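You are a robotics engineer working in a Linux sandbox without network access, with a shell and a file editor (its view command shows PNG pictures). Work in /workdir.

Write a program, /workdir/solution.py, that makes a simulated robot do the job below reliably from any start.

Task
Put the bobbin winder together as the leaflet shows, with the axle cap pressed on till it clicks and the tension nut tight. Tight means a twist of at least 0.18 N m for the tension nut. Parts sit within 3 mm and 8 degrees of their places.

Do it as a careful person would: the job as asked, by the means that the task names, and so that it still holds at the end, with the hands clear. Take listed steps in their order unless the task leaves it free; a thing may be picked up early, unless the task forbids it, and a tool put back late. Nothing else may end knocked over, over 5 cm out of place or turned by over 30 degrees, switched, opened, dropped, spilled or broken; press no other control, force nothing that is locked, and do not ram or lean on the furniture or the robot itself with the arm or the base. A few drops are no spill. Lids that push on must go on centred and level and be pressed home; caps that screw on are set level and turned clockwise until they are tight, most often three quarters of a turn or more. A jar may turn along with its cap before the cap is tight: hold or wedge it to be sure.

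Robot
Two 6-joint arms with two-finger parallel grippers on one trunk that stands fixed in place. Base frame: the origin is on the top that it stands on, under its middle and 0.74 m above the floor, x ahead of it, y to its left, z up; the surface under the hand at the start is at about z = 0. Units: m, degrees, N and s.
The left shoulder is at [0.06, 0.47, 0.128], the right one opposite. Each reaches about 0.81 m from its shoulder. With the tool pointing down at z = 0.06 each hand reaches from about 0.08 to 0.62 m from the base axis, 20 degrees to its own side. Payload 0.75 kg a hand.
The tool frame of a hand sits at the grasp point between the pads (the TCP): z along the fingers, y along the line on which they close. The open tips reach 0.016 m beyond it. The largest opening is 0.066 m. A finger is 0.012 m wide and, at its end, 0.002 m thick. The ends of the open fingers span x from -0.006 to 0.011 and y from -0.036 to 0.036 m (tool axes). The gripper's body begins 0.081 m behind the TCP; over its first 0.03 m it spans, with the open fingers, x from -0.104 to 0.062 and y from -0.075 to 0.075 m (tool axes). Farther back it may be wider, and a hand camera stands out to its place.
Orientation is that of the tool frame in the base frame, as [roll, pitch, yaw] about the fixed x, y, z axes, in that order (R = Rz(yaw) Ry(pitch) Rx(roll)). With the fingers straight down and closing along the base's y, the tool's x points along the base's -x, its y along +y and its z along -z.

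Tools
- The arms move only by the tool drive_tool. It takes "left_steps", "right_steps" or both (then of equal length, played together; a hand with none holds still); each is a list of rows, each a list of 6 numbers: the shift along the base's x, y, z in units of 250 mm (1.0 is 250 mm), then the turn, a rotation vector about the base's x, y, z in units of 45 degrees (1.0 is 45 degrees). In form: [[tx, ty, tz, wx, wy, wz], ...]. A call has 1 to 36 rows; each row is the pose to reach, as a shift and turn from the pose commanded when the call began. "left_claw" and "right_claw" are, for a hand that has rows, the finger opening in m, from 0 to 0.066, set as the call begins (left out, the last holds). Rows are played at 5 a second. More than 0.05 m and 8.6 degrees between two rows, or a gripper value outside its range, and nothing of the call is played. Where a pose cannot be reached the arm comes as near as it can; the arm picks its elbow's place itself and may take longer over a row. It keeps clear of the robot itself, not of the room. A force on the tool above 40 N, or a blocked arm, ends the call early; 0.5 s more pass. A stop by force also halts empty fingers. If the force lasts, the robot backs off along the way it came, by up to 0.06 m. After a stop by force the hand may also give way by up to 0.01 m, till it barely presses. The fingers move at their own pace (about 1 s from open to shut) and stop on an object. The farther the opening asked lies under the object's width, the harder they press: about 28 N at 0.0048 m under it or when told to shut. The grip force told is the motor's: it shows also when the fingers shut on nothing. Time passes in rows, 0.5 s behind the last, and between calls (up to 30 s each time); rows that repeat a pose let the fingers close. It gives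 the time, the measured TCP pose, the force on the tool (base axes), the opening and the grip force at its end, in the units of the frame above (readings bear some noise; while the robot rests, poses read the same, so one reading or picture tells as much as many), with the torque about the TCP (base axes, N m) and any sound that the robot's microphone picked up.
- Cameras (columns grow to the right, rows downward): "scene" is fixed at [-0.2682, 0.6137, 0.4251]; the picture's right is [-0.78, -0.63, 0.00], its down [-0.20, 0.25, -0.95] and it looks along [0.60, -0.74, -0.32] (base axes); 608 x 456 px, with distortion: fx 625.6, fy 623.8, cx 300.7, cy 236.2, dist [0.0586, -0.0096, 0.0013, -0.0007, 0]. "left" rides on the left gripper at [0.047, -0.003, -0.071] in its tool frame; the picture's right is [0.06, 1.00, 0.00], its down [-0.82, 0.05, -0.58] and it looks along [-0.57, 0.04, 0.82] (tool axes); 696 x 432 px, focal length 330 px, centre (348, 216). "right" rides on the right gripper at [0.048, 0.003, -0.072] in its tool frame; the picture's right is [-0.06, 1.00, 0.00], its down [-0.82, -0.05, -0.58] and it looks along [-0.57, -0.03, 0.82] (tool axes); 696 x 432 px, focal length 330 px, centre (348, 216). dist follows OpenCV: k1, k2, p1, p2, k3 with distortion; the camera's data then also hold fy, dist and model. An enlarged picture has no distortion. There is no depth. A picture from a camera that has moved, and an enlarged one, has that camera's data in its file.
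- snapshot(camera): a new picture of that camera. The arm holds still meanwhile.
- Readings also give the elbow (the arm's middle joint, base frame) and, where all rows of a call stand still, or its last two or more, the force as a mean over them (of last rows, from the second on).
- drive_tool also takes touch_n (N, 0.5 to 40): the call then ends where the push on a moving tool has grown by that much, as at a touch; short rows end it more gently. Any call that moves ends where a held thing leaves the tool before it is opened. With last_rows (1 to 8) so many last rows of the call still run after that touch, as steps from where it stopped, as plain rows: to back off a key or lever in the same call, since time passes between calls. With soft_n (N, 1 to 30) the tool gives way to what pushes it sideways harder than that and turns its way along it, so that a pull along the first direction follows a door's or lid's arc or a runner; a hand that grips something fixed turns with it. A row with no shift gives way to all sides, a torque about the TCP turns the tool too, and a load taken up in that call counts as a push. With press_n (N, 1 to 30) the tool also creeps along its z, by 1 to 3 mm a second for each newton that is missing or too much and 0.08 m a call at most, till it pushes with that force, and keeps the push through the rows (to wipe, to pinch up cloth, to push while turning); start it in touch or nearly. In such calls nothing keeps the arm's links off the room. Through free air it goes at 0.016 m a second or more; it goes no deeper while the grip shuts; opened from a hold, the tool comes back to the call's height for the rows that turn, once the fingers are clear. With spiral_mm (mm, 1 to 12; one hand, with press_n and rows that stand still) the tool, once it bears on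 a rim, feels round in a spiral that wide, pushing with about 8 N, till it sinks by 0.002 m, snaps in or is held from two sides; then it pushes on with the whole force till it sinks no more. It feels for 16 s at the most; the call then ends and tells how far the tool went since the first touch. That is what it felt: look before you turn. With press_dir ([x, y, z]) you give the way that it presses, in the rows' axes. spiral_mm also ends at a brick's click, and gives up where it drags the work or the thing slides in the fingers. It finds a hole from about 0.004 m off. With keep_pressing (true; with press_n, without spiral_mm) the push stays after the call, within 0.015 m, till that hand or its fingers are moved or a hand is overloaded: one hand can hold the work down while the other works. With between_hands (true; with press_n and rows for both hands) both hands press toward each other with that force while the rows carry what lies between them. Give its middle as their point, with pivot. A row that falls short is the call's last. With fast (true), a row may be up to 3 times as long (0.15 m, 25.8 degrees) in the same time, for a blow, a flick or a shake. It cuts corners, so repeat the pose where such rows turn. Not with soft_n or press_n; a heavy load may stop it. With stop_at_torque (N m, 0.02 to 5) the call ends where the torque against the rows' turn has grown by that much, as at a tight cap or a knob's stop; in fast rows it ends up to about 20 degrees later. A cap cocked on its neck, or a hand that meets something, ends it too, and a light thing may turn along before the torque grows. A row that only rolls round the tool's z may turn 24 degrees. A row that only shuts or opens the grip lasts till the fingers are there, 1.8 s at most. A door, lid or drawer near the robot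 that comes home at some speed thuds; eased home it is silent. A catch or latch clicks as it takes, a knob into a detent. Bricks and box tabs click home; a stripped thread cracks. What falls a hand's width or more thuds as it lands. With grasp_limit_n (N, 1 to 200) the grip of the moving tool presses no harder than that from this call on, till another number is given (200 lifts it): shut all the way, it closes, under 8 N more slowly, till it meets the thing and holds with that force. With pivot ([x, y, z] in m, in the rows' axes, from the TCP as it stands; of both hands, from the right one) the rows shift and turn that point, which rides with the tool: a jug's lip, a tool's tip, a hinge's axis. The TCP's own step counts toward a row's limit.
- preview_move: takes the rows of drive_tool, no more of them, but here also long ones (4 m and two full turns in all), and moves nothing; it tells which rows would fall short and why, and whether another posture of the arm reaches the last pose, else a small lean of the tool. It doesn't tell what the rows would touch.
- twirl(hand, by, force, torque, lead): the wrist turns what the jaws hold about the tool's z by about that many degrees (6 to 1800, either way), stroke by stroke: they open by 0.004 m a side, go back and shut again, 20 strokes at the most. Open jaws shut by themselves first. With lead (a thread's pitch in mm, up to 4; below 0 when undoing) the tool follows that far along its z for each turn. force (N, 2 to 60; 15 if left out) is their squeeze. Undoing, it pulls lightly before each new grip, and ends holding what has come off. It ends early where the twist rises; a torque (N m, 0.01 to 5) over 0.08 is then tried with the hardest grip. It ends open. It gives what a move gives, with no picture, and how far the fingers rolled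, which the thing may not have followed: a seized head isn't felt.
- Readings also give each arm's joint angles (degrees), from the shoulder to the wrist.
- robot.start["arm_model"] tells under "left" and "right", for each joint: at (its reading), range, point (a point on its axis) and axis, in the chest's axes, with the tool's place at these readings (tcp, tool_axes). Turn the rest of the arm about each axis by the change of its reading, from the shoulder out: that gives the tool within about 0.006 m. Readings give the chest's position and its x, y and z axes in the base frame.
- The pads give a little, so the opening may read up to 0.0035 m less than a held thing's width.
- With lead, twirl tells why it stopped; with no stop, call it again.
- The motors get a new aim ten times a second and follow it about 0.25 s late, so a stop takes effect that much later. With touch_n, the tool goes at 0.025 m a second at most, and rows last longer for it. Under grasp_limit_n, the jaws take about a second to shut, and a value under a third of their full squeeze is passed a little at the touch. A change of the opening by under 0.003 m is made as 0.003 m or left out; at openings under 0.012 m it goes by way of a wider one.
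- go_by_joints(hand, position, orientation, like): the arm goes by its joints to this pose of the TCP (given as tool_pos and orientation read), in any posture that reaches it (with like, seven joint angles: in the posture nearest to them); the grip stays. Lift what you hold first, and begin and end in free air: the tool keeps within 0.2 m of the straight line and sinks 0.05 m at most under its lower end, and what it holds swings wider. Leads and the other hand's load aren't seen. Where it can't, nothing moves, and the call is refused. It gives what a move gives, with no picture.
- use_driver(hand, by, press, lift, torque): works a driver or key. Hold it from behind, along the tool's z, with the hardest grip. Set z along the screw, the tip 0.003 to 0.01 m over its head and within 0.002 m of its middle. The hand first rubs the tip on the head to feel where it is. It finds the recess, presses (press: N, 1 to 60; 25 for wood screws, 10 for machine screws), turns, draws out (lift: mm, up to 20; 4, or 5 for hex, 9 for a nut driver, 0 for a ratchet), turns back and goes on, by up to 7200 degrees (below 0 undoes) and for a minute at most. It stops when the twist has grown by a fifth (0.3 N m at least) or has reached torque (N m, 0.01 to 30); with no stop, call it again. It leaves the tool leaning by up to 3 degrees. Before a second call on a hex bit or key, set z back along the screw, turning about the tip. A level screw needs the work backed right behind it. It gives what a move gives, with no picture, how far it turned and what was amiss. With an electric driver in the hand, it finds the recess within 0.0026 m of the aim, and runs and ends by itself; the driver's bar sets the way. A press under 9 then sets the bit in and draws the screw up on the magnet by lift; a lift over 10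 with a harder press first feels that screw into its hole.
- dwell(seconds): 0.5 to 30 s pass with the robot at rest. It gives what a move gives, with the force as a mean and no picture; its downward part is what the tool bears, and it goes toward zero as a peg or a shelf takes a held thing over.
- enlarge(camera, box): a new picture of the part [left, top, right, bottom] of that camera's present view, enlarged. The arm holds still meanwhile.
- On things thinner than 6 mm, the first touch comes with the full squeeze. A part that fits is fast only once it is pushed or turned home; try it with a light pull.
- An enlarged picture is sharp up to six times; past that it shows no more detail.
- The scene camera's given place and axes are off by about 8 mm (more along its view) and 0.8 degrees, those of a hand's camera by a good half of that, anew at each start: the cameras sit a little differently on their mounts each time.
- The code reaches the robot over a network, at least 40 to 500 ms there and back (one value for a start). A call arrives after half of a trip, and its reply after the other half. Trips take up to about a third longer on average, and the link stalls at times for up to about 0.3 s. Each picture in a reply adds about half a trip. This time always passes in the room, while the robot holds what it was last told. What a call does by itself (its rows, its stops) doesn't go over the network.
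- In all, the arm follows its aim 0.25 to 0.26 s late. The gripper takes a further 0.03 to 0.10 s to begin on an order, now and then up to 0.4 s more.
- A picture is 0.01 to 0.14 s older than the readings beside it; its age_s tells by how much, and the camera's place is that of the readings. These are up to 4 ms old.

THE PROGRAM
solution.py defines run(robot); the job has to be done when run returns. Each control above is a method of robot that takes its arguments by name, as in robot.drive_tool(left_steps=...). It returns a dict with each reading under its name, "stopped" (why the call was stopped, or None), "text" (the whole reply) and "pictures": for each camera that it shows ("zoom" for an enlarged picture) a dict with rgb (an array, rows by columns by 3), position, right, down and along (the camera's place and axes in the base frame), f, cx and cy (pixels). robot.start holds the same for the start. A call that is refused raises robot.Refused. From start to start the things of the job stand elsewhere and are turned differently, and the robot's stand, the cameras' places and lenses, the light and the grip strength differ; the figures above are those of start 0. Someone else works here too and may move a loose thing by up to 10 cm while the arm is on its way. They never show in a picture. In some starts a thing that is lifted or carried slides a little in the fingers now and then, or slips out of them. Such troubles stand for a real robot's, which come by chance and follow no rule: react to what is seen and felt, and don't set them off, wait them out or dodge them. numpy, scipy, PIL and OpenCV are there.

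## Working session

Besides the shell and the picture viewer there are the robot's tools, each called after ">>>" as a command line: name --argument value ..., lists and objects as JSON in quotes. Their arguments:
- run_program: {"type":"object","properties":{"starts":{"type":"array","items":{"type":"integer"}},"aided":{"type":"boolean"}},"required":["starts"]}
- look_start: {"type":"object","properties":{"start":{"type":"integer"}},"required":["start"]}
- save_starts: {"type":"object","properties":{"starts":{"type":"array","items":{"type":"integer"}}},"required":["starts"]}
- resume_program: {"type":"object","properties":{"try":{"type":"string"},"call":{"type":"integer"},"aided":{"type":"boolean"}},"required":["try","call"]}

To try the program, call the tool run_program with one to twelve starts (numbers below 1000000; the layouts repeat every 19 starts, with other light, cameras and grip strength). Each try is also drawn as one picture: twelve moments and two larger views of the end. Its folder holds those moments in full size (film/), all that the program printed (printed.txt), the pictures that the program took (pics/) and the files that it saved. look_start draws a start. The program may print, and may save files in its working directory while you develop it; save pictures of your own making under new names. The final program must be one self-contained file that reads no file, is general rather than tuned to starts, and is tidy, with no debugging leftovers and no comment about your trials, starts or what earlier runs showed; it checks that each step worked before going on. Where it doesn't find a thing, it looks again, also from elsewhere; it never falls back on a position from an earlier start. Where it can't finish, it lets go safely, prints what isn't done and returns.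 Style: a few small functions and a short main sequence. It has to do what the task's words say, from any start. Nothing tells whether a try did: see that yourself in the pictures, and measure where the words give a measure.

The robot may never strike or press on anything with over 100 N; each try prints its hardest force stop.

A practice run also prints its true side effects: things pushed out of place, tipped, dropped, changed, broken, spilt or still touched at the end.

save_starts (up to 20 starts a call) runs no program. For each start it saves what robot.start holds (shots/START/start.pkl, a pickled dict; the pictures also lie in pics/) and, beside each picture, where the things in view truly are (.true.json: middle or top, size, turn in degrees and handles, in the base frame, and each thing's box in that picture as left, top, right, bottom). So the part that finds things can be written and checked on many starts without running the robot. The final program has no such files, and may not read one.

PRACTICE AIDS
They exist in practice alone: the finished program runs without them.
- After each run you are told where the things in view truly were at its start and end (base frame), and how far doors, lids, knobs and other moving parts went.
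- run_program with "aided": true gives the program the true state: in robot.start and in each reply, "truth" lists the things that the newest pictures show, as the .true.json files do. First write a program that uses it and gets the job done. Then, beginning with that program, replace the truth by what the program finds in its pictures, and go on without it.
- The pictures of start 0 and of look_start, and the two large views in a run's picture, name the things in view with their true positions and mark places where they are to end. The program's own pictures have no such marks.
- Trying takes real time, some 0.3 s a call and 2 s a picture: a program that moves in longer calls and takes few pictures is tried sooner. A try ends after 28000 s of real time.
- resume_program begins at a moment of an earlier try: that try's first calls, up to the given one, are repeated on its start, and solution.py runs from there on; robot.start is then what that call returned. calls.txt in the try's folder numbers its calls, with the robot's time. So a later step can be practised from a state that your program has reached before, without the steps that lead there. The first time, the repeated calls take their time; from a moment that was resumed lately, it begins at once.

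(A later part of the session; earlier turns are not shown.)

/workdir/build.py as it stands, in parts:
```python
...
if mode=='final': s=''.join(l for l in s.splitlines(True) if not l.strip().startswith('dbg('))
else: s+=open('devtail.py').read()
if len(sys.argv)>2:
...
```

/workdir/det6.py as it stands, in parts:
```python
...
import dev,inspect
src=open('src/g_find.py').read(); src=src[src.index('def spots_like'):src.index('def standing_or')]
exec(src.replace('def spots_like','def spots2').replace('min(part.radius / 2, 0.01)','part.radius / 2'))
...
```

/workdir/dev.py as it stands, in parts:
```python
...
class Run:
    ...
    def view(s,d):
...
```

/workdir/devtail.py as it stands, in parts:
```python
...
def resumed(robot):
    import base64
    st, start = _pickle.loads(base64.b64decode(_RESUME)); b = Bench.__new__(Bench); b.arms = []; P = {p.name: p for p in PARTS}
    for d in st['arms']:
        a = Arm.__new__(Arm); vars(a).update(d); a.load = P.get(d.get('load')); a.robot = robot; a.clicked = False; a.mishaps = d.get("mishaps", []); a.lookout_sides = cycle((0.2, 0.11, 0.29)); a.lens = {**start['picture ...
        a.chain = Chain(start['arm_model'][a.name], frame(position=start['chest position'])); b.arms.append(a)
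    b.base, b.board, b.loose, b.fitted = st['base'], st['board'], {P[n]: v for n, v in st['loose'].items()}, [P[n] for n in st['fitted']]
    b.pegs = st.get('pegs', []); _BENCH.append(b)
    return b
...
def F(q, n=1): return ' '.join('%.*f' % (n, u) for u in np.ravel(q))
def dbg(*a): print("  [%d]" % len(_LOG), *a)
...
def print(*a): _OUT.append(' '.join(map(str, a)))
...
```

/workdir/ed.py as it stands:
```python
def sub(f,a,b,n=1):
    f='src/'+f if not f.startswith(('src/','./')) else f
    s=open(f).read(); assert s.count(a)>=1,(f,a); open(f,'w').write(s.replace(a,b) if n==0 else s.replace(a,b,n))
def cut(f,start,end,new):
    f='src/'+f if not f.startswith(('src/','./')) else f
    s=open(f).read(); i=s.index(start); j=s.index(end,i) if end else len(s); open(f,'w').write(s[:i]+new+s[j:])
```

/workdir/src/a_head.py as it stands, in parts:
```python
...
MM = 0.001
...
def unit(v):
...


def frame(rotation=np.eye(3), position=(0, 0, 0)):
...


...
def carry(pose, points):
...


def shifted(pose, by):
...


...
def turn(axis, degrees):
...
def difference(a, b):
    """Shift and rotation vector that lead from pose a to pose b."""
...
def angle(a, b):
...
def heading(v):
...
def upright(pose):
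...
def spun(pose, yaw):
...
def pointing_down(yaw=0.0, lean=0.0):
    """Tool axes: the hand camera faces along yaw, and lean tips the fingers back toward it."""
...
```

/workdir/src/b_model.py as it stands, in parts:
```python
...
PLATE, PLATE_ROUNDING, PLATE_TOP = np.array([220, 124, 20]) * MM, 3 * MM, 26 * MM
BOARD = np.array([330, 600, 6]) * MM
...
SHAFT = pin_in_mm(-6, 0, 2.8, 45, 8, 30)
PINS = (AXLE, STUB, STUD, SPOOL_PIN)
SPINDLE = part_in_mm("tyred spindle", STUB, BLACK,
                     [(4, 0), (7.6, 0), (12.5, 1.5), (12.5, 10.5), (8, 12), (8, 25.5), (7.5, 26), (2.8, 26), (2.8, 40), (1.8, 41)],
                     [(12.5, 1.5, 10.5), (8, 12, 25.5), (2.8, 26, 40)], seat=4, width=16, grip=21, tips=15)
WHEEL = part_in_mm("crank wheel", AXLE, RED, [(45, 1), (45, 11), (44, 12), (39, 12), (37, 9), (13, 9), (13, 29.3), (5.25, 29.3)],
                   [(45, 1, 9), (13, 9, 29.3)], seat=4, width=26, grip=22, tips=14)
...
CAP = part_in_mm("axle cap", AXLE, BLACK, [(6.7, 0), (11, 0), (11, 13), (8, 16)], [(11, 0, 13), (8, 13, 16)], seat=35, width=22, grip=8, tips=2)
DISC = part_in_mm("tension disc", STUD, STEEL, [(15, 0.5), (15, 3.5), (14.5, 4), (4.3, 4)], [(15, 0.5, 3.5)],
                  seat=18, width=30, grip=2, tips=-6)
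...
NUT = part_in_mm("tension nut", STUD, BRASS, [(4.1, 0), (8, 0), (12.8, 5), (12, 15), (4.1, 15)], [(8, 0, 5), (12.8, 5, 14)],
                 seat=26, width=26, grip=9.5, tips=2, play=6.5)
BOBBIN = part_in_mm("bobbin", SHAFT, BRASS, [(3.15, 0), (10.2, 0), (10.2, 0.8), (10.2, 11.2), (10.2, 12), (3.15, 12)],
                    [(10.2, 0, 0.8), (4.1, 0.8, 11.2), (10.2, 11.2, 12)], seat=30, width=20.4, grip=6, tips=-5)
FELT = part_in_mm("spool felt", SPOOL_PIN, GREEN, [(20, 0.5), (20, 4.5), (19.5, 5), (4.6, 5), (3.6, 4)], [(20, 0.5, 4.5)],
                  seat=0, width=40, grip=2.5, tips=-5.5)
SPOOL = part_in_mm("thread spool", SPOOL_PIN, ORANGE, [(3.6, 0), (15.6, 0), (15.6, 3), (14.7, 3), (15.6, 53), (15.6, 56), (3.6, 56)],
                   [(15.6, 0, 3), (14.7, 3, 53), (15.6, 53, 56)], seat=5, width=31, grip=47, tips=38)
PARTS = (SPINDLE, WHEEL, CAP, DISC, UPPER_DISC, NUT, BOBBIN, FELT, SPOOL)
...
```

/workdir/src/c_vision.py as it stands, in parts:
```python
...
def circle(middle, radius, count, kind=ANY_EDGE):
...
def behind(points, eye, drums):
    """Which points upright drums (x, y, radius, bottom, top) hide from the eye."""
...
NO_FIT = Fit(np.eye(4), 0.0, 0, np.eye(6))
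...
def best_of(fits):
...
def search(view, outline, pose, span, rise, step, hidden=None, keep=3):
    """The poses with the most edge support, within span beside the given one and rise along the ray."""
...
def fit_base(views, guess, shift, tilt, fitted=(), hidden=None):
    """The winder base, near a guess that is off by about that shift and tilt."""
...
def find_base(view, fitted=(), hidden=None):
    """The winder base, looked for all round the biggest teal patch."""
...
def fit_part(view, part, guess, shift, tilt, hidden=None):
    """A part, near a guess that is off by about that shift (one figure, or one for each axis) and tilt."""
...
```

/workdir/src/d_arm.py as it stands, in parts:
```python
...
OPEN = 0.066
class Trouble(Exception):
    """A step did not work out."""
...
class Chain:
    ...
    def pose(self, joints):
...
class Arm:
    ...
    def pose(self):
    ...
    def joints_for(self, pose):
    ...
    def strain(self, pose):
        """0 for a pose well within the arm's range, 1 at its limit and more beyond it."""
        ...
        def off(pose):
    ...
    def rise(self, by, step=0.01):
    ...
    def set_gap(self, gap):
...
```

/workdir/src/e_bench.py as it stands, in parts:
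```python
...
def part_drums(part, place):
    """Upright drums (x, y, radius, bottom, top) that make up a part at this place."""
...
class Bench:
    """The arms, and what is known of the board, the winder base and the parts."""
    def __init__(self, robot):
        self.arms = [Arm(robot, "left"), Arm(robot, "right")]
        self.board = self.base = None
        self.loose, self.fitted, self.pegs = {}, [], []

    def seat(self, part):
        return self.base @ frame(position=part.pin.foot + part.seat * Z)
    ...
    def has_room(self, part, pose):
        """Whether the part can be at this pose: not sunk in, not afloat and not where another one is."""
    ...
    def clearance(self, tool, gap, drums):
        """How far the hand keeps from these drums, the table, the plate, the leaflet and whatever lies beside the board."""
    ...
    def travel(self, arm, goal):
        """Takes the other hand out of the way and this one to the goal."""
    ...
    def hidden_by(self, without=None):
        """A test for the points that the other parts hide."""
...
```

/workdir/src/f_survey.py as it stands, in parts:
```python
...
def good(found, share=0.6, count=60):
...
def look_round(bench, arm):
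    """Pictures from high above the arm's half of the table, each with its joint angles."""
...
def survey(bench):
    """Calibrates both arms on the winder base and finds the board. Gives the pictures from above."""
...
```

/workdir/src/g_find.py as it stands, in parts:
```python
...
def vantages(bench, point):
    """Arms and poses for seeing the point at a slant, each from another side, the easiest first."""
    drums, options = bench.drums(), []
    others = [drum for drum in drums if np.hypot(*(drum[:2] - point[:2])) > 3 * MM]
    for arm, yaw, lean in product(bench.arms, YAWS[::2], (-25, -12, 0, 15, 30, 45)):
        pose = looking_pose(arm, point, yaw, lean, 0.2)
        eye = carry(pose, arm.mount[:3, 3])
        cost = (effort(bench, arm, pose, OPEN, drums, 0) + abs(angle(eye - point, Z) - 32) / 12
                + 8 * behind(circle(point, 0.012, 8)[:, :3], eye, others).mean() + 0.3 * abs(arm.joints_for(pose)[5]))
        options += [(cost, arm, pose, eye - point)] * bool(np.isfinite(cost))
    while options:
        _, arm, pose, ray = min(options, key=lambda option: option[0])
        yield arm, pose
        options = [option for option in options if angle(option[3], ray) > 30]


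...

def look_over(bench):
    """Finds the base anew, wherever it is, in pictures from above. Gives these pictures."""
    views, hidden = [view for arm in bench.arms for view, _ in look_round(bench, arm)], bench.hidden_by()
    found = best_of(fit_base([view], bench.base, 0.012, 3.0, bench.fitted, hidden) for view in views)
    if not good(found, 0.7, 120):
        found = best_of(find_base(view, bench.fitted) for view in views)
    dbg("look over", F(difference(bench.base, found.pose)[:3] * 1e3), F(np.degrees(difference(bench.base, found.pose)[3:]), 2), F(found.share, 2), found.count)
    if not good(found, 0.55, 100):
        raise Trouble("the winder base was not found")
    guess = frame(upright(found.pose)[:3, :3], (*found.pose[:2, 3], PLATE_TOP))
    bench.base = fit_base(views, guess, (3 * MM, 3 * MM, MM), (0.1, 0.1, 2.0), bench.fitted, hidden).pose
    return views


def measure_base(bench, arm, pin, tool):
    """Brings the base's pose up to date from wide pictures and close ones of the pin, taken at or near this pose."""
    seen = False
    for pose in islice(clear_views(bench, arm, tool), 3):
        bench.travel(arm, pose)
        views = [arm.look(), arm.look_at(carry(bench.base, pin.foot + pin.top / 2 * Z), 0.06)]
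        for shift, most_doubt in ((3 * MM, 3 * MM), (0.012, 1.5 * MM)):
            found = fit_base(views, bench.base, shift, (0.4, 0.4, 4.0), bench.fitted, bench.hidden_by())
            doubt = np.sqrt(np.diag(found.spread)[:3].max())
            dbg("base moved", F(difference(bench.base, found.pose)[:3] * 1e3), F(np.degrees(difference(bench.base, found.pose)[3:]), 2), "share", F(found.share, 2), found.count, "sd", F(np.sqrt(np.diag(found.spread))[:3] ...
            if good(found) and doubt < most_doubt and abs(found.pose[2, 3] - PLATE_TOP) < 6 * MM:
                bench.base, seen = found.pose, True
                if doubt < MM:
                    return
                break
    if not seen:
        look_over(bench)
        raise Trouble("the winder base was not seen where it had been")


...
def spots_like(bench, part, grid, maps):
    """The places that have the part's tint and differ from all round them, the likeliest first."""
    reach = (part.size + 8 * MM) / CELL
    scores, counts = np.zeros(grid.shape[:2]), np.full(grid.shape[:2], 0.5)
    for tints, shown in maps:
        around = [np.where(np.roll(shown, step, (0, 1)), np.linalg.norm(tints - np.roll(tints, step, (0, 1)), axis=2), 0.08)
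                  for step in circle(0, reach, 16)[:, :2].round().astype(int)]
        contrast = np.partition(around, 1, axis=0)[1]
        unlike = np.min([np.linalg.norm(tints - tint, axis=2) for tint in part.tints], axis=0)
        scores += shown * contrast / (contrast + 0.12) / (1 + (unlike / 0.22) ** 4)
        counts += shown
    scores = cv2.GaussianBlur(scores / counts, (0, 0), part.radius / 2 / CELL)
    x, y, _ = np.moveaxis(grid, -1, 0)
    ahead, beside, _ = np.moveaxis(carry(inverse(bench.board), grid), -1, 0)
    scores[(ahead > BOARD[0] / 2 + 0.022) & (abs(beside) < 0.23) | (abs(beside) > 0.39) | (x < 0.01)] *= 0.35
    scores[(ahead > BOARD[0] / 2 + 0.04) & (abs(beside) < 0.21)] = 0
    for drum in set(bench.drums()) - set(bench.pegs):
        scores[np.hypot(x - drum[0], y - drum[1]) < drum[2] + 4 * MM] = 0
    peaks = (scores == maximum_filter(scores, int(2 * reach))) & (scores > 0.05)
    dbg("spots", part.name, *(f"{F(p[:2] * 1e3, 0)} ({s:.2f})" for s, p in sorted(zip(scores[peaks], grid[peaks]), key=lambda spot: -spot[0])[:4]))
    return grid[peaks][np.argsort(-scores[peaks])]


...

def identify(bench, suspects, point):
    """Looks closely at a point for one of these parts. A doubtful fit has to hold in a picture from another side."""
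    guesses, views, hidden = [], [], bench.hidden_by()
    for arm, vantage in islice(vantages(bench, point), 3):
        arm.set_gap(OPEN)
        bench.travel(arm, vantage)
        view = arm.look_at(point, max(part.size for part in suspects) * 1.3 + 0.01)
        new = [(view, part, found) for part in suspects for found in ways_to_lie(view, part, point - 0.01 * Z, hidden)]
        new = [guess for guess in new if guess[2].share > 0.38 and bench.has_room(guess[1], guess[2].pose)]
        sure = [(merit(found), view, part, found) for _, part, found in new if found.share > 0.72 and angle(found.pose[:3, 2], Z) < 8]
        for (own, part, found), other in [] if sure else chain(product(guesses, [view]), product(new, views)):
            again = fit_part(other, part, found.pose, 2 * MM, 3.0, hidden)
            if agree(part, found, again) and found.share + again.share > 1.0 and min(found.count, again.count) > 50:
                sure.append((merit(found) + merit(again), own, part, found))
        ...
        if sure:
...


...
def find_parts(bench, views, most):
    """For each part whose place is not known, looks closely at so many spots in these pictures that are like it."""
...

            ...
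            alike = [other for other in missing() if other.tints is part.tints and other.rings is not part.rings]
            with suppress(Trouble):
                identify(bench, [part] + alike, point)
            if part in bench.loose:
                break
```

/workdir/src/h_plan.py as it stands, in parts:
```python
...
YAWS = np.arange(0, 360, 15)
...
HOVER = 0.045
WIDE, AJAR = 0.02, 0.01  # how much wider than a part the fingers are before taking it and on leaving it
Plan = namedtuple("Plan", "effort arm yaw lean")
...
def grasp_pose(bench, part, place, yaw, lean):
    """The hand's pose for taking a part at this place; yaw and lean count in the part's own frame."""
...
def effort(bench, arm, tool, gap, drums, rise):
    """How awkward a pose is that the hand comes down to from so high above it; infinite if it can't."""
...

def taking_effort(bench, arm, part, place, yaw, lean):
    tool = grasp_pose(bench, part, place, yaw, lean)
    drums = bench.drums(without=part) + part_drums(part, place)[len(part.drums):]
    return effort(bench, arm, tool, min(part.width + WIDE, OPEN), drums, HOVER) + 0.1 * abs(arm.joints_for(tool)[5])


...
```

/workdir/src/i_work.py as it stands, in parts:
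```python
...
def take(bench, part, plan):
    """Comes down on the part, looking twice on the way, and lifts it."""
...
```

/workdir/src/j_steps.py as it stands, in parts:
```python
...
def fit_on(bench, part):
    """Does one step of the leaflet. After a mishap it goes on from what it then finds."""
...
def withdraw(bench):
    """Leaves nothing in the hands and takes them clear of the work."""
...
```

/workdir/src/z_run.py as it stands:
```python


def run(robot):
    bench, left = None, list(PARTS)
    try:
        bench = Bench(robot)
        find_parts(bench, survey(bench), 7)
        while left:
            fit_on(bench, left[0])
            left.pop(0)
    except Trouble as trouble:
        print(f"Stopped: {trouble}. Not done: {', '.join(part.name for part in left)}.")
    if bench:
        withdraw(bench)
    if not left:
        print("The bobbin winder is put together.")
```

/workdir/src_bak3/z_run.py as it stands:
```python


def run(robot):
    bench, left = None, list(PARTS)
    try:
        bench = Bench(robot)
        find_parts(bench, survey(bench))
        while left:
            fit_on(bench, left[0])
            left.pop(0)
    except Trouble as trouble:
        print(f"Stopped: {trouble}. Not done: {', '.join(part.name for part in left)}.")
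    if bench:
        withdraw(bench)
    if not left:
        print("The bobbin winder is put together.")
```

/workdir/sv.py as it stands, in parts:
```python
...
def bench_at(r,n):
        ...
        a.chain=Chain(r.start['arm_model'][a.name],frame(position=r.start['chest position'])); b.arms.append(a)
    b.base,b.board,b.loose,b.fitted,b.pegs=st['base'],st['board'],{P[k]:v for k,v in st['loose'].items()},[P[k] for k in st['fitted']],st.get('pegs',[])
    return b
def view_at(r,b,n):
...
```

>>> resume_program --try "035_start88" --call 385 --aided true

```text
start 88: the program ran to its end; ended at 1059 s after 148 calls; force stops 0; side effects: none; picture: runs/036_start88/film.png
truly, at the start (base frame, m): winder base middle [0.311, 0.035, 0.042], turned 164.0 degrees; crank wheel middle [0.431, -0.25, 0.027], turned 161.0 degrees; tyred spindle middle [0.227, -0.25, 0.027], turned 162.0 degrees; brass bobbin middle [0.272, -0.192, 0.02], turned -90.0 degrees; tension disc middle [0.342, 0.228, 0.016], turned -90.0 degrees; tension disc middle [0.342, 0.158, 0.016], turned -90.0 degrees; spool felt middle [0.417, 0.228, 0.017], turned -90.0 degrees; thread spool middle [0.48, 0.106, 0.034], turned -169.0 degrees; axle cap middle [0.102, -0.049, 0.008], turned -178.0 degrees; tension nut middle [0.288, 0.27, 0.014], turned 64.0 degrees; bobbin winder board middle [0.342, -0.022, 0.009], turned -90.0 degrees; bobbin winder leaflet middle [0.622, -0.022, 0.133], turned -90.0 degrees; blue toddler t-shirt middle [0.389, -0.506, 0.032], its own corners (two of the hem, then the upper outer ends) [[0.468, -0.501, 0.001], [0.396, -0.51, 0.001], [0.34, -0.408, 0.001], [0.444, -0.583, 0.001]], the middle of its top edge [0.305, -0.483, 0.005],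 20% lying open
truly, at the end (base frame, m): winder base middle [0.309, 0.044, 0.042], turned 169.0 degrees; crank wheel middle [0.258, 0.053, 0.051], turned 166.0 degrees; tyred spindle middle [0.315, 0.043, 0.051], turned 29.0 degrees; brass bobbin middle [0.272, -0.193, 0.02], turned -90.0 degrees; tension disc middle [0.376, 0.063, 0.046], turned -57.0 degrees; tension disc middle [0.376, 0.065, 0.05], turned -57.0 degrees; spool felt middle [0.417, 0.227, 0.017], turned -90.0 degrees; thread spool middle [0.48, 0.105, 0.034], turned -169.0 degrees; axle cap middle [0.258, 0.054, 0.069], turned 157.0 degrees; tension nut middle [0.376, 0.064, 0.059], turned -82.0 degrees; bobbin winder board middle [0.342, -0.023, 0.009], turned -90.0 degrees; bobbin winder leaflet middle [0.622, -0.022, 0.133], turned -90.0 degrees; blue toddler t-shirt middle [0.389, -0.506, 0.032], its own corners (two of the hem, then the upper outer ends) [[0.468, -0.501, 0.001], [0.396, -0.51, 0.001], [0.34, -0.408, 0.001], [0.444, -0.583, 0.001]], the middle of its top edge [0.305, -0.483, 0.005], 20% lying open
0 twist -0.11 gap 38.6 grip None
gripped light (135.0, [0.38, 0.049, 0.06]) 165.0 twist -0.10 gap 25.5 grip None
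light 0 (105.0, [0.38, 0.049, 0.06]) 165.0 twist 0.15 gap 24.9 grip None
light 5 (68.0, [0.38, 0.049, 0.06]) 165.0 twist 0.09 gap 24.9 grip None
light 10 (31.0, [0.38, 0.049, 0.06]) 165.0 twist 0.10 gap 24.9 grip None
light 15 (-7.0, [0.38, 0.049, 0.06]) 165.0 twist 0.12 gap 24.9 grip None
light 20 (-44.0, [0.38, 0.049, 0.059]) 165.0 twist 0.13 gap 24.9 grip None
light 25 (-58.0, [0.38, 0.049, 0.059]) 165.0 twist 0.18 gap 25.5 grip None
light 30 (-60.0, [0.38, 0.049, 0.059]) 165.0 twist 0.15 gap 25.1 grip None
light 35 (-61.0, [0.38, 0.049, 0.059]) 165.0 twist 0.15 gap 25.5 grip None
10 N 0 (-71.0, [0.38, 0.049, 0.059]) 165.0 twist 0.22 gap 24.9 grip None
10 N 5 (-72.0, [0.38, 0.049, 0.059]) 165.0 twist 0.21 gap 22.2 grip None
full (-71.0, [0.38, 0.049, 0.059]) 165.0 twist -0.10 gap 24.5 grip None
step 6 (-73.0, [0.38, 0.049, 0.059]) 165.0 twist 0.27 gap 24.5 grip None
step 9 (-74.0, [0.38, 0.049, 0.059]) 165.0 twist 0.29 gap 24.5 grip None
step 12 (-77.0, [0.38, 0.049, 0.059]) 165.0 twist 0.32 gap 24.5 grip None
step 15 (-78.0, [0.38, 0.049, 0.059]) 165.0 twist 0.30 gap 24.5 grip None
step 18 (-79.0, [0.38, 0.049, 0.059]) 165.0 twist 0.27 gap 24.9 grip None
step 21 (-79.0, [0.38, 0.049, 0.059]) 165.0 twist 0.26 gap 25.1 grip None
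step 24 (-79.0, [0.38, 0.049, 0.059]) 165.0 twist 0.27 gap 25.1 grip None
step 27 (-80.0, [0.38, 0.049, 0.059]) 165.0 twist 0.22 gap 25.1 grip None
step 30 (-80.0, [0.38, 0.049, 0.059]) 165.0 twist 0.21 gap 25.1 grip None
step 33 (-80.0, [0.38, 0.049, 0.059]) 165.0 twist 0.22 gap 25.1 grip None
slow (-81.0, [0.38, 0.049, 0.059]) 165.0 twist 0.38 gap 24.5 grip None
quick (-85.0, [0.38, 0.049, 0.059]) 165.0 twist 0.15 gap 24.5 grip None
quick long (-85.0, [0.38, 0.049, 0.059]) 165.0 twist 0.27 gap 25.1 grip None
quick elsewhere (-86.0, [0.381, 0.047, 0.059]) 164.0 twist 0.21 gap 22.2 grip None
fast (-86.0, [0.381, 0.047, 0.059]) 164.0 twist 0.25 gap 25.3 grip None
quick high (-86.0, [0.381, 0.047, 0.059]) 164.0 twist 0.09 gap 24.7 grip None
quick aside -2 (-86.0, [0.381, 0.047, 0.059]) 164.0 twist 0.27 gap 24.1 grip None
quick aside 2 (-87.0, [0.381, 0.047, 0.059]) 164.0 twist 0.14 gap 24.7 grip None
clock: 1058.4
left_tool_pos: [0.3923, 0.0445, 0.0769]
left_orientation: [177.9, 2.8, 152.9]
left_ft_force: [-4.0, 5.6, -2.4]
left_mean force: [-4.29, 
twirl (-82.0, [0.376, 0.064, 0.059]) 169.0 twist -0.03 gap 0.0 grip None
```

```bash
cd /workdir && cp -r src src_bak4
python3 - <<'E'
from ed import *
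sub('src/g_find.py','''    drums, options = bench.drums(), []
    others = [drum for drum in drums if np.hypot(*(drum[:2] - point[:2])) > 3 * MM]
''','''    drums, options = bench.drums(), []
''')
sub('src/g_find.py','''                + 8 * behind(circle(point, 0.012, 8)[:, :3], eye, others).mean() + 0.3 * abs(arm.joints_for(pose)[5]))''',
'''                + 8 * share_hidden(arm, pose, point, drums) + 0.3 * abs(arm.joints_for(pose)[5]))''')
sub('src/h_plan.py','''def taking_effort(bench, arm, part, place, yaw, lean):
    tool = grasp_pose(bench, part, place, yaw, lean)
    drums = bench.drums(without=part) + part_drums(part, place)[len(part.drums):]
    return effort(bench, arm, tool, min(part.width + WIDE, OPEN), drums, HOVER) + 0.1 * abs(arm.joints_for(tool)[5])
''','''def share_hidden(arm, tool, point, drums):
    """How much of a small thing at the point the drums round it hide from the hand's camera."""
    others = [drum for drum in drums if np.hypot(*(drum[:2] - point[:2])) > 3 * MM]
    return behind(circle(point, 0.012, 8)[:, :3], carry(tool, arm.mount[:3, 3]), others).mean()


def taking_effort(bench, arm, part, place, yaw, lean):
    tool, drums = grasp_pose(bench, part, place, yaw, lean), bench.drums(without=part)
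    cost = effort(bench, arm, tool, min(part.width + WIDE, OPEN), drums + part_drums(part, place)[len(part.drums):], HOVER)
    if np.isfinite(cost):
        cost += 12 * share_hidden(arm, tool, carry(place, part.grip * Z), drums) + 0.1 * abs(arm.joints_for(tool)[5])
    return cost
''')
sub('src/g_find.py','''    found = best_of(fit_base([view], bench.base, 0.012, 3.0, bench.fitted, hidden) for view in views)
    if not good(found, 0.7, 120):
        found = best_of(find_base(view, bench.fitted) for view in views)
''','''    found = fit_base(views, bench.base, 3 * MM, (0.1, 0.1, 2.0), bench.fitted, hidden)
    if not good(found, 0.6, 200):
        found = best_of(find_base(view, bench.fitted) for view in views)
''')
E
cat > t14.py <<'E'
from sv import *
import re,sys
for d in sorted(glob.glob('runs/03[3-5]_*')):
    ns=[int(re.search(r'\[(\d+)\]',l)[1]) for l in open(d+'/dbg.txt') if 'look over' in l]
    if not ns: continue
    r=Run(d)
    for n in ns[:4]:
        b=bench_at(r,n-1); ks=[i+1 for i,c in enumerate(r.log[:n]) if c[0]=='snapshot'][-8:]
        views=[view_at(r,b,k) for k in ks]; h=b.hidden_by()
        f=fit_base(views,b.base,3*MM,(.1,.1,2.),b.fitted,h)
        g=fit_base(views,shifted(b.base,(.02,.01,0)),3*MM,(.1,.1,2.),b.fitted,h)
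        g2=fit_base(views,shifted(b.base,.03*b.base[:3,0]),3*MM,(.1,.1,2.),b.fitted,h)
        print(d[5:],n,len(b.fitted),F(difference(b.base,f.pose)[:3]*1e3),'%.2f %d | %.2f %d | %.2f %d'%(f.share,f.count,g.share,g.count,g2.share,g2.count),flush=True)
E
timeout 550 python3 t14.py
```

```text
033_start57 257 5    0.5   -0.9   -0.8 0.87 700 | 0.01 4 | 0.54 396
033_start59 301 5   -1.3   -1.2   -0.2 0.80 574 | 0.00 0 | 0.41 289
033_start59 358 5   -0.3    1.4    0.9 0.62 207 | 0.01 2 | 0.18 56
033_start59 391 5   -0.1    0.7    0.6 0.80 233 | 0.00 0 | 0.20 54
033_start59 427 5    0.0    0.7    0.4 0.85 298 | 0.01 3 | 0.36 110
034_start72 86 0   -0.7    0.1   -1.5 0.70 1203 | 0.01 14 | 0.17 290
034_start74 109 1   -0.2    0.1    0.2 0.78 1059 | 0.02 25 | 0.22 295
034_start74 158 1   -0.6    0.8   -0.6 0.81 575 | 0.01 10 | 0.46 285
035_start101 120 1    0.5    0.3    0.8 0.84 1088 | 0.01 18 | 0.29 327
035_start101 184 2    0.1    0.3    0.8 0.86 520 | 0.02 9 | 0.44 268
035_start83 265 5    0.6    0.9    0.4 0.98 758 | 0.01 9 | 0.60 452
035_start83 308 5   -0.0   -0.5   -1.3 0.95 436 | 0.00 1 | 0.70 288
035_start83 326 5   -0.0   -0.8   -0.5 0.98 560 | 0.01 6 | 0.63 421
035_start95 117 0   -0.0    0.2   -0.2 0.85 1677 | 0.01 26 | 0.25 521
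035_start96 194 3    0.4   -0.5    0.6 0.67 635 | 0.01 12 | 0.37 374
035_start97 206 4   -0.2   -0.3   -1.4 0.84 605 | 0.01 4 | 0.46 324
035_start97 255 4    0.0    0.8   -0.0 0.93 225 | 0.02 5 | 0.13 35
035_start97 273 4   -0.3    0.3    0.0 0.99 432 | 0.00 1 | 0.32 135
035_start97 311 4   -0.3    0.1   -0.4 0.82 592 | 0.01 5 | 0.49 352
```

```bash
cd /workdir && python3 - <<'E'
from ed import *
cut('src/g_find.py','def look_over(bench):','def measure_base(','''def look_over(bench):
    """Finds the base anew, wherever it is, in pictures from above. Gives these pictures."""
    views = [view for arm in bench.arms for view, _ in look_round(bench, arm)]

    def fitted(guess, shift):
        level = frame(upright(guess)[:3, :3], (*guess[:2, 3], PLATE_TOP))
        return fit_base(views, level, shift, (0.1, 0.1, 3.0), bench.fitted, bench.hidden_by())

    found = fitted(bench.base, 3 * MM)
    if not good(found, 0.8):
        found = best_of([found] + [fitted(find_base(view, bench.fitted).pose, 8 * MM) for view in views])
    dbg("look over", F(difference(bench.base, found.pose)[:3] * 1e3), F(np.degrees(difference(bench.base, found.pose)[3:]), 2), F(found.share, 2), found.count)
    if not good(found, 0.5, 150):
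        raise Trouble("the winder base was not found")
    bench.base = found.pose
    return views


''')
E
cat > t14.py <<'E'
from sv import *
import dev,re,sys,time
for d in sorted(glob.glob('runs/03[3-5]_*')):
    ns=[int(re.search(r'\[(\d+)\]',l)[1]) for l in open(d+'/dbg.txt') if 'look over' in l]
    if not ns: continue
    r=Run(d)
    for n in ns[:2]:
        b=bench_at(r,n-1); ks=[i+1 for i,c in enumerate(r.log[:n]) if c[0]=='snapshot'][-8:]
        views=[view_at(r,b,k) for k in ks]; true=b.base
        dev.look_round=lambda bench,arm:[(v,0) for v in (views[:4] if arm.side>0 else views[4:])]
        b.base=spun(shifted(true,(.05,.03,0)),20); t=time.time()
        try: look_over(b); print(d[5:],n,len(b.fitted),F(difference(true,b.base)[:3]*1e3),F(np.degrees(difference(true,b.base)[5])),'%.0f s'%(time.time()-t),flush=True)
        except Trouble as e: print(d[5:],n,e)
E
timeout 570 python3 t14.py
```

```text
033_start57 257 5    0.3   -1.0   -0.9    0.2 23 s
033_start59 301 5   -1.2   -1.2   -0.2   -0.1 23 s
033_start59 358 5   -0.4    1.6    1.3    0.4 15 s
034_start72 86 0   -0.7    0.1   -1.5   -0.0 33 s
034_start74 109 1   -0.2    0.1    0.2   -0.0 33 s
034_start74 158 1   -0.6    0.7   -0.5    0.1 20 s
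035_start101 120 1    0.5    0.2    0.7    0.1 21 s
035_start101 184 2    0.1    0.3    0.7   -0.0 9 s
035_start83 265 5    0.6    0.9    0.2   -0.0 32 s
035_start83 308 5   -0.1   -0.5   -1.2   -0.0 18 s
035_start95 117 0   -0.0    0.2   -0.2    0.1 37 s
035_start96 194 3    0.4   -0.7    0.0    0.1 15 s
035_start97 206 4   -0.0   -0.3   -1.5    0.1 23 s
035_start97 255 4    0.0    0.3    0.3 -179.9 15 s
```

```bash
cd /workdir && python3 - <<'E'
from ed import *
sub('src/g_find.py','''        level = frame(upright(guess)[:3, :3], (*guess[:2, 3], PLATE_TOP))
        return fit_base(views, level, shift,''','''        yaw = heading(guess[:3, 0]) + 180 * (guess[:3, 0] @ bench.base[:3, 0] < 0)
        return fit_base(views, frame(turn(Z, yaw), (*guess[:2, 3], PLATE_TOP)), shift,''')
sub('src/g_find.py','''    scores[(ahead > BOARD[0] / 2 + 0.022) & (abs(beside) < 0.23) | (abs(beside) > 0.39) | (x < 0.01)] *= 0.35
    scores[(ahead > BOARD[0] / 2 + 0.04) & (abs(beside) < 0.21)] = 0
''','''    scores[(ahead > BOARD[0] / 2 + 0.01) & (abs(beside) < 0.26) | (abs(beside) > 0.39) | (x < 0.01)] *= 0.35
    scores[(ahead > BOARD[0] / 2 + 0.04) & (abs(beside) < 0.21)] = 0
    for spot in bench.searched[part]:
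        scores[np.linalg.norm(grid - spot, axis=2) < 0.02] *= 0.6
''')
sub('src/g_find.py','''            with suppress(Trouble):
                identify(bench, [part] + alike, point)
''','''            bench.searched[part].append(point)
            with suppress(Trouble):
                identify(bench, [part] + alike, point)
''')
sub('src/e_bench.py','''        self.loose, self.fitted, self.pegs = {}, [], []
''','''        self.loose, self.fitted, self.pegs = {}, [], []
        self.searched = {part: [] for part in PARTS}  # the spots where each part has been looked for
''')
sub('devtail.py','''b.pegs = st.get('pegs', []); _BENCH''','''b.pegs = st.get('pegs', []); b.searched = {p: [] for p in PARTS}; _BENCH''')
sub('sv.py','''st.get('pegs',[])
''','''st.get('pegs',[]); b.searched={p:[] for p in PARTS}
''')
E
grep -n -B1 -A3 "identify" runs/035_start97/dbg.txt | grep -c . ; cat id2.py | head -40; grep -h "FOUND" runs/03[3-5]*/dbg.txt | awk '$NF>8' | cut -c1-100
```

```text
83
from id0 import *
ims=[]
for name,n,b,v,part,c,tilt in items(lambda k,p,t: p=='nut' and k==0):
    if name in ('6','7','4','1'):
        f=fit_part(v,part,frame(position=c-7.5*MM*Z),2*MM,2.); pts,nm,kd=placed_outline(v,partial(part_outline,part),f.pose)
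        e,found=nearest_edges(v,pts,nm,kd,.4*MM); ok=found&(abs(((e-v.pixels(pts))*nm).sum(1))*v.depth(pts)/v.f<.18*MM)
        im=draw(v,v.pixels(pts[ok]),2,(0,255,0)); im=draw(v,v.pixels(pts[~ok]),2,(0,0,255),im)[172:692,436:956].copy()
        cv2.putText(im,'%s %d %.2f %d'%(name,n,f.share,f.count),(5,30),0,1,(0,255,255),2); ims.append(im)
grid(ims,'v/a.png',4,480)
  [66] FOUND tension nut 396.8 273.9 12.4 tilt 42.6
  [66] FOUND tension nut 399.1 273.5 12.4 tilt 42.6
  [53] FOUND second tension disc 423.8 -143.6 17.6 tilt 60.9
  [237] FOUND second tension disc 442.6 207.4 24.1 tilt 41.0
  [293] FOUND second tension disc 426.5 -148.5 13.7 tilt 119.4
  [338] FOUND second tension disc 427.1 216.5 9.4 tilt 68.5
  [399] FOUND second tension disc 427.7 -99.8 11.7 tilt 119.2
  [444] FOUND second tension disc 438.9 208.1 23.4 tilt 105.4
  [514] FOUND second tension disc 422.9 -100.6 20.6 tilt 60.9Traceback (most recent call last):
  File "<stdin>", line 22, in <module>
  File "/workdir/ed.py", line 3, in sub
    s=open(f).read(); assert s.count(a)>=1,(f,a); open(f,'w').write(s.replace(a,b) if n==0 else s.replace(a,b,n))
      ~~~~^^^
FileNotFoundError: [Errno 2] No such file or directory: 'src/devtail.py'
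```

```bash
cd /workdir && cat ed.py && sed -i "s/b.pegs = st.get('pegs', \[\]); _BENCH/b.pegs = st.get('pegs', []); b.searched = {p: [] for p in PARTS}; _BENCH/" devtail.py && sed -i "s/st.get('pegs',\[\])$/st.get('pegs',[]); b.searched={p:[] for p in PARTS}/" sv.py && grep -c searched devtail.py sv.py src/*.py | grep -v ":0" && python3 - <<'E'
from ed import *
sub('src/g_find.py','''def identify(bench, suspects, point):''','''def edge_on(view, part, found):
    """Whether this is a flat part seen from its edge, as which any straight line would pass."""
    return part.height < part.radius / 2 and abs(unit(view.eye - found.pose[:3, 3]) @ found.pose[:3, 2]) < 0.5


def identify(bench, suspects, point):''')
sub('src/g_find.py','''if guess[2].share > 0.38 and bench.has_room(guess[1], guess[2].pose)]''','''if guess[2].share > 0.38 and bench.has_room(guess[1], guess[2].pose) and not edge_on(*guess)]''')
sub('src/g_find.py','''            again = fit_part(other, part, found.pose, 2 * MM, 3.0, hidden)
''','''            again = NO_FIT if edge_on(other, part, found) else fit_part(other, part, found.pose, 2 * MM, 3.0, hidden)
''')
E
python3 build.py dev
```

```text
def sub(f,a,b,n=1):
    f='src/'+f if not f.startswith(('src/','./')) else f
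    s=open(f).read(); assert s.count(a)>=1,(f,a); open(f,'w').write(s.replace(a,b) if n==0 else s.replace(a,b,n))
def cut(f,start,end,new):
    f='src/'+f if not f.startswith(('src/','./')) else f
    s=open(f).read(); i=s.index(start); j=s.index(end,i) if end else len(s); open(f,'w').write(s[:i]+new+s[j:])
devtail.py:1
sv.py:1
src/e_bench.py:1
src/g_find.py:2
1737 lines
```

```bash
cd /workdir && cat > main_recover.py <<'E'
def tip_over(bench, part, rng):
    options = []
    for lean in (44, -44, 34, -34, 24, -24, 0):
        options = [Plan(taking_effort(bench, arm, part, bench.loose[part], yaw, lean), arm, yaw, lean) for arm in bench.arms for yaw in YAWS]
        plan = min(options, key=lambda p: p.effort)
        if plan.effort < 3: break
    take(bench, part, plan); arm = plan.arm
    want = rng.choice([90, 130]) if part in (CAP, NUT) else 35 if part in (WHEEL, DISC, FELT) else 90
    best = None
    for _ in range(1500):
        spot = carry(bench.board, (rng.uniform(-0.11, 0.11), rng.uniform(-0.22, 0.22), 0)); spot[2] = rng.uniform(0.06, 0.11)
        axes = pointing_down(rng.uniform(0, 360), rng.uniform(-80, 80))
        tool = frame(axes, spot)
        cost = abs(angle((tool @ arm.held)[:3, 2], Z) - want) + 300 * spot[2]
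        if (best is None or cost < best[0]) and arm.strain(tool) < 0.9 and arm.strain(shifted(tool, 0.06 * Z)) < 1 and bench.clearance(tool, OPEN, bench.drums(without=part)) > 0.025:
            best = cost, tool
    bench.travel(arm, best[1])
    dbg('TIP', part.name, F(arm.pose[:3, 3] * 1e3, 0), 'tilt', F(angle((arm.pose @ arm.held)[:3, 2], Z), 0))
    arm.set_gap(OPEN); arm.load = None; arm.rise(0.05)
def run(robot):
    bench = Bench(robot)
    find_parts(bench, survey(bench), 7)
    rng = np.random.default_rng(int(abs(bench.base[0, 3]) * 1e7))
    dead = set()
    for part in PARTS:
        if part.pin in [p for p in PINS + (SHAFT,) if id(p) in dead]: continue
        try:
            if part in bench.loose and (part in (SPINDLE, CAP, NUT, BOBBIN, SPOOL) and rng.random() < 0.7 or rng.random() < 0.2):
                try: tip_over(bench, part, rng)
                except Trouble as e: print('tip', e)
            n = len(_LOG); fit_on(bench, part); dbg('DONE', part.name, len(_LOG) - n)
        except Trouble as e:
            print('FAILED', e); dead.add(id(part.pin))
            if part is SPINDLE: dead.add(id(SHAFT))
            bench.loose.pop(part, None)
    withdraw(bench)
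E
sed -i 's/if part.pin in \[p for p in PINS + (SHAFT,) if id(p) in dead\]: continue/if id(part.pin) in dead: continue/' main_recover.py; python3 build.py main_recover.py
```

```text
1757 lines
```

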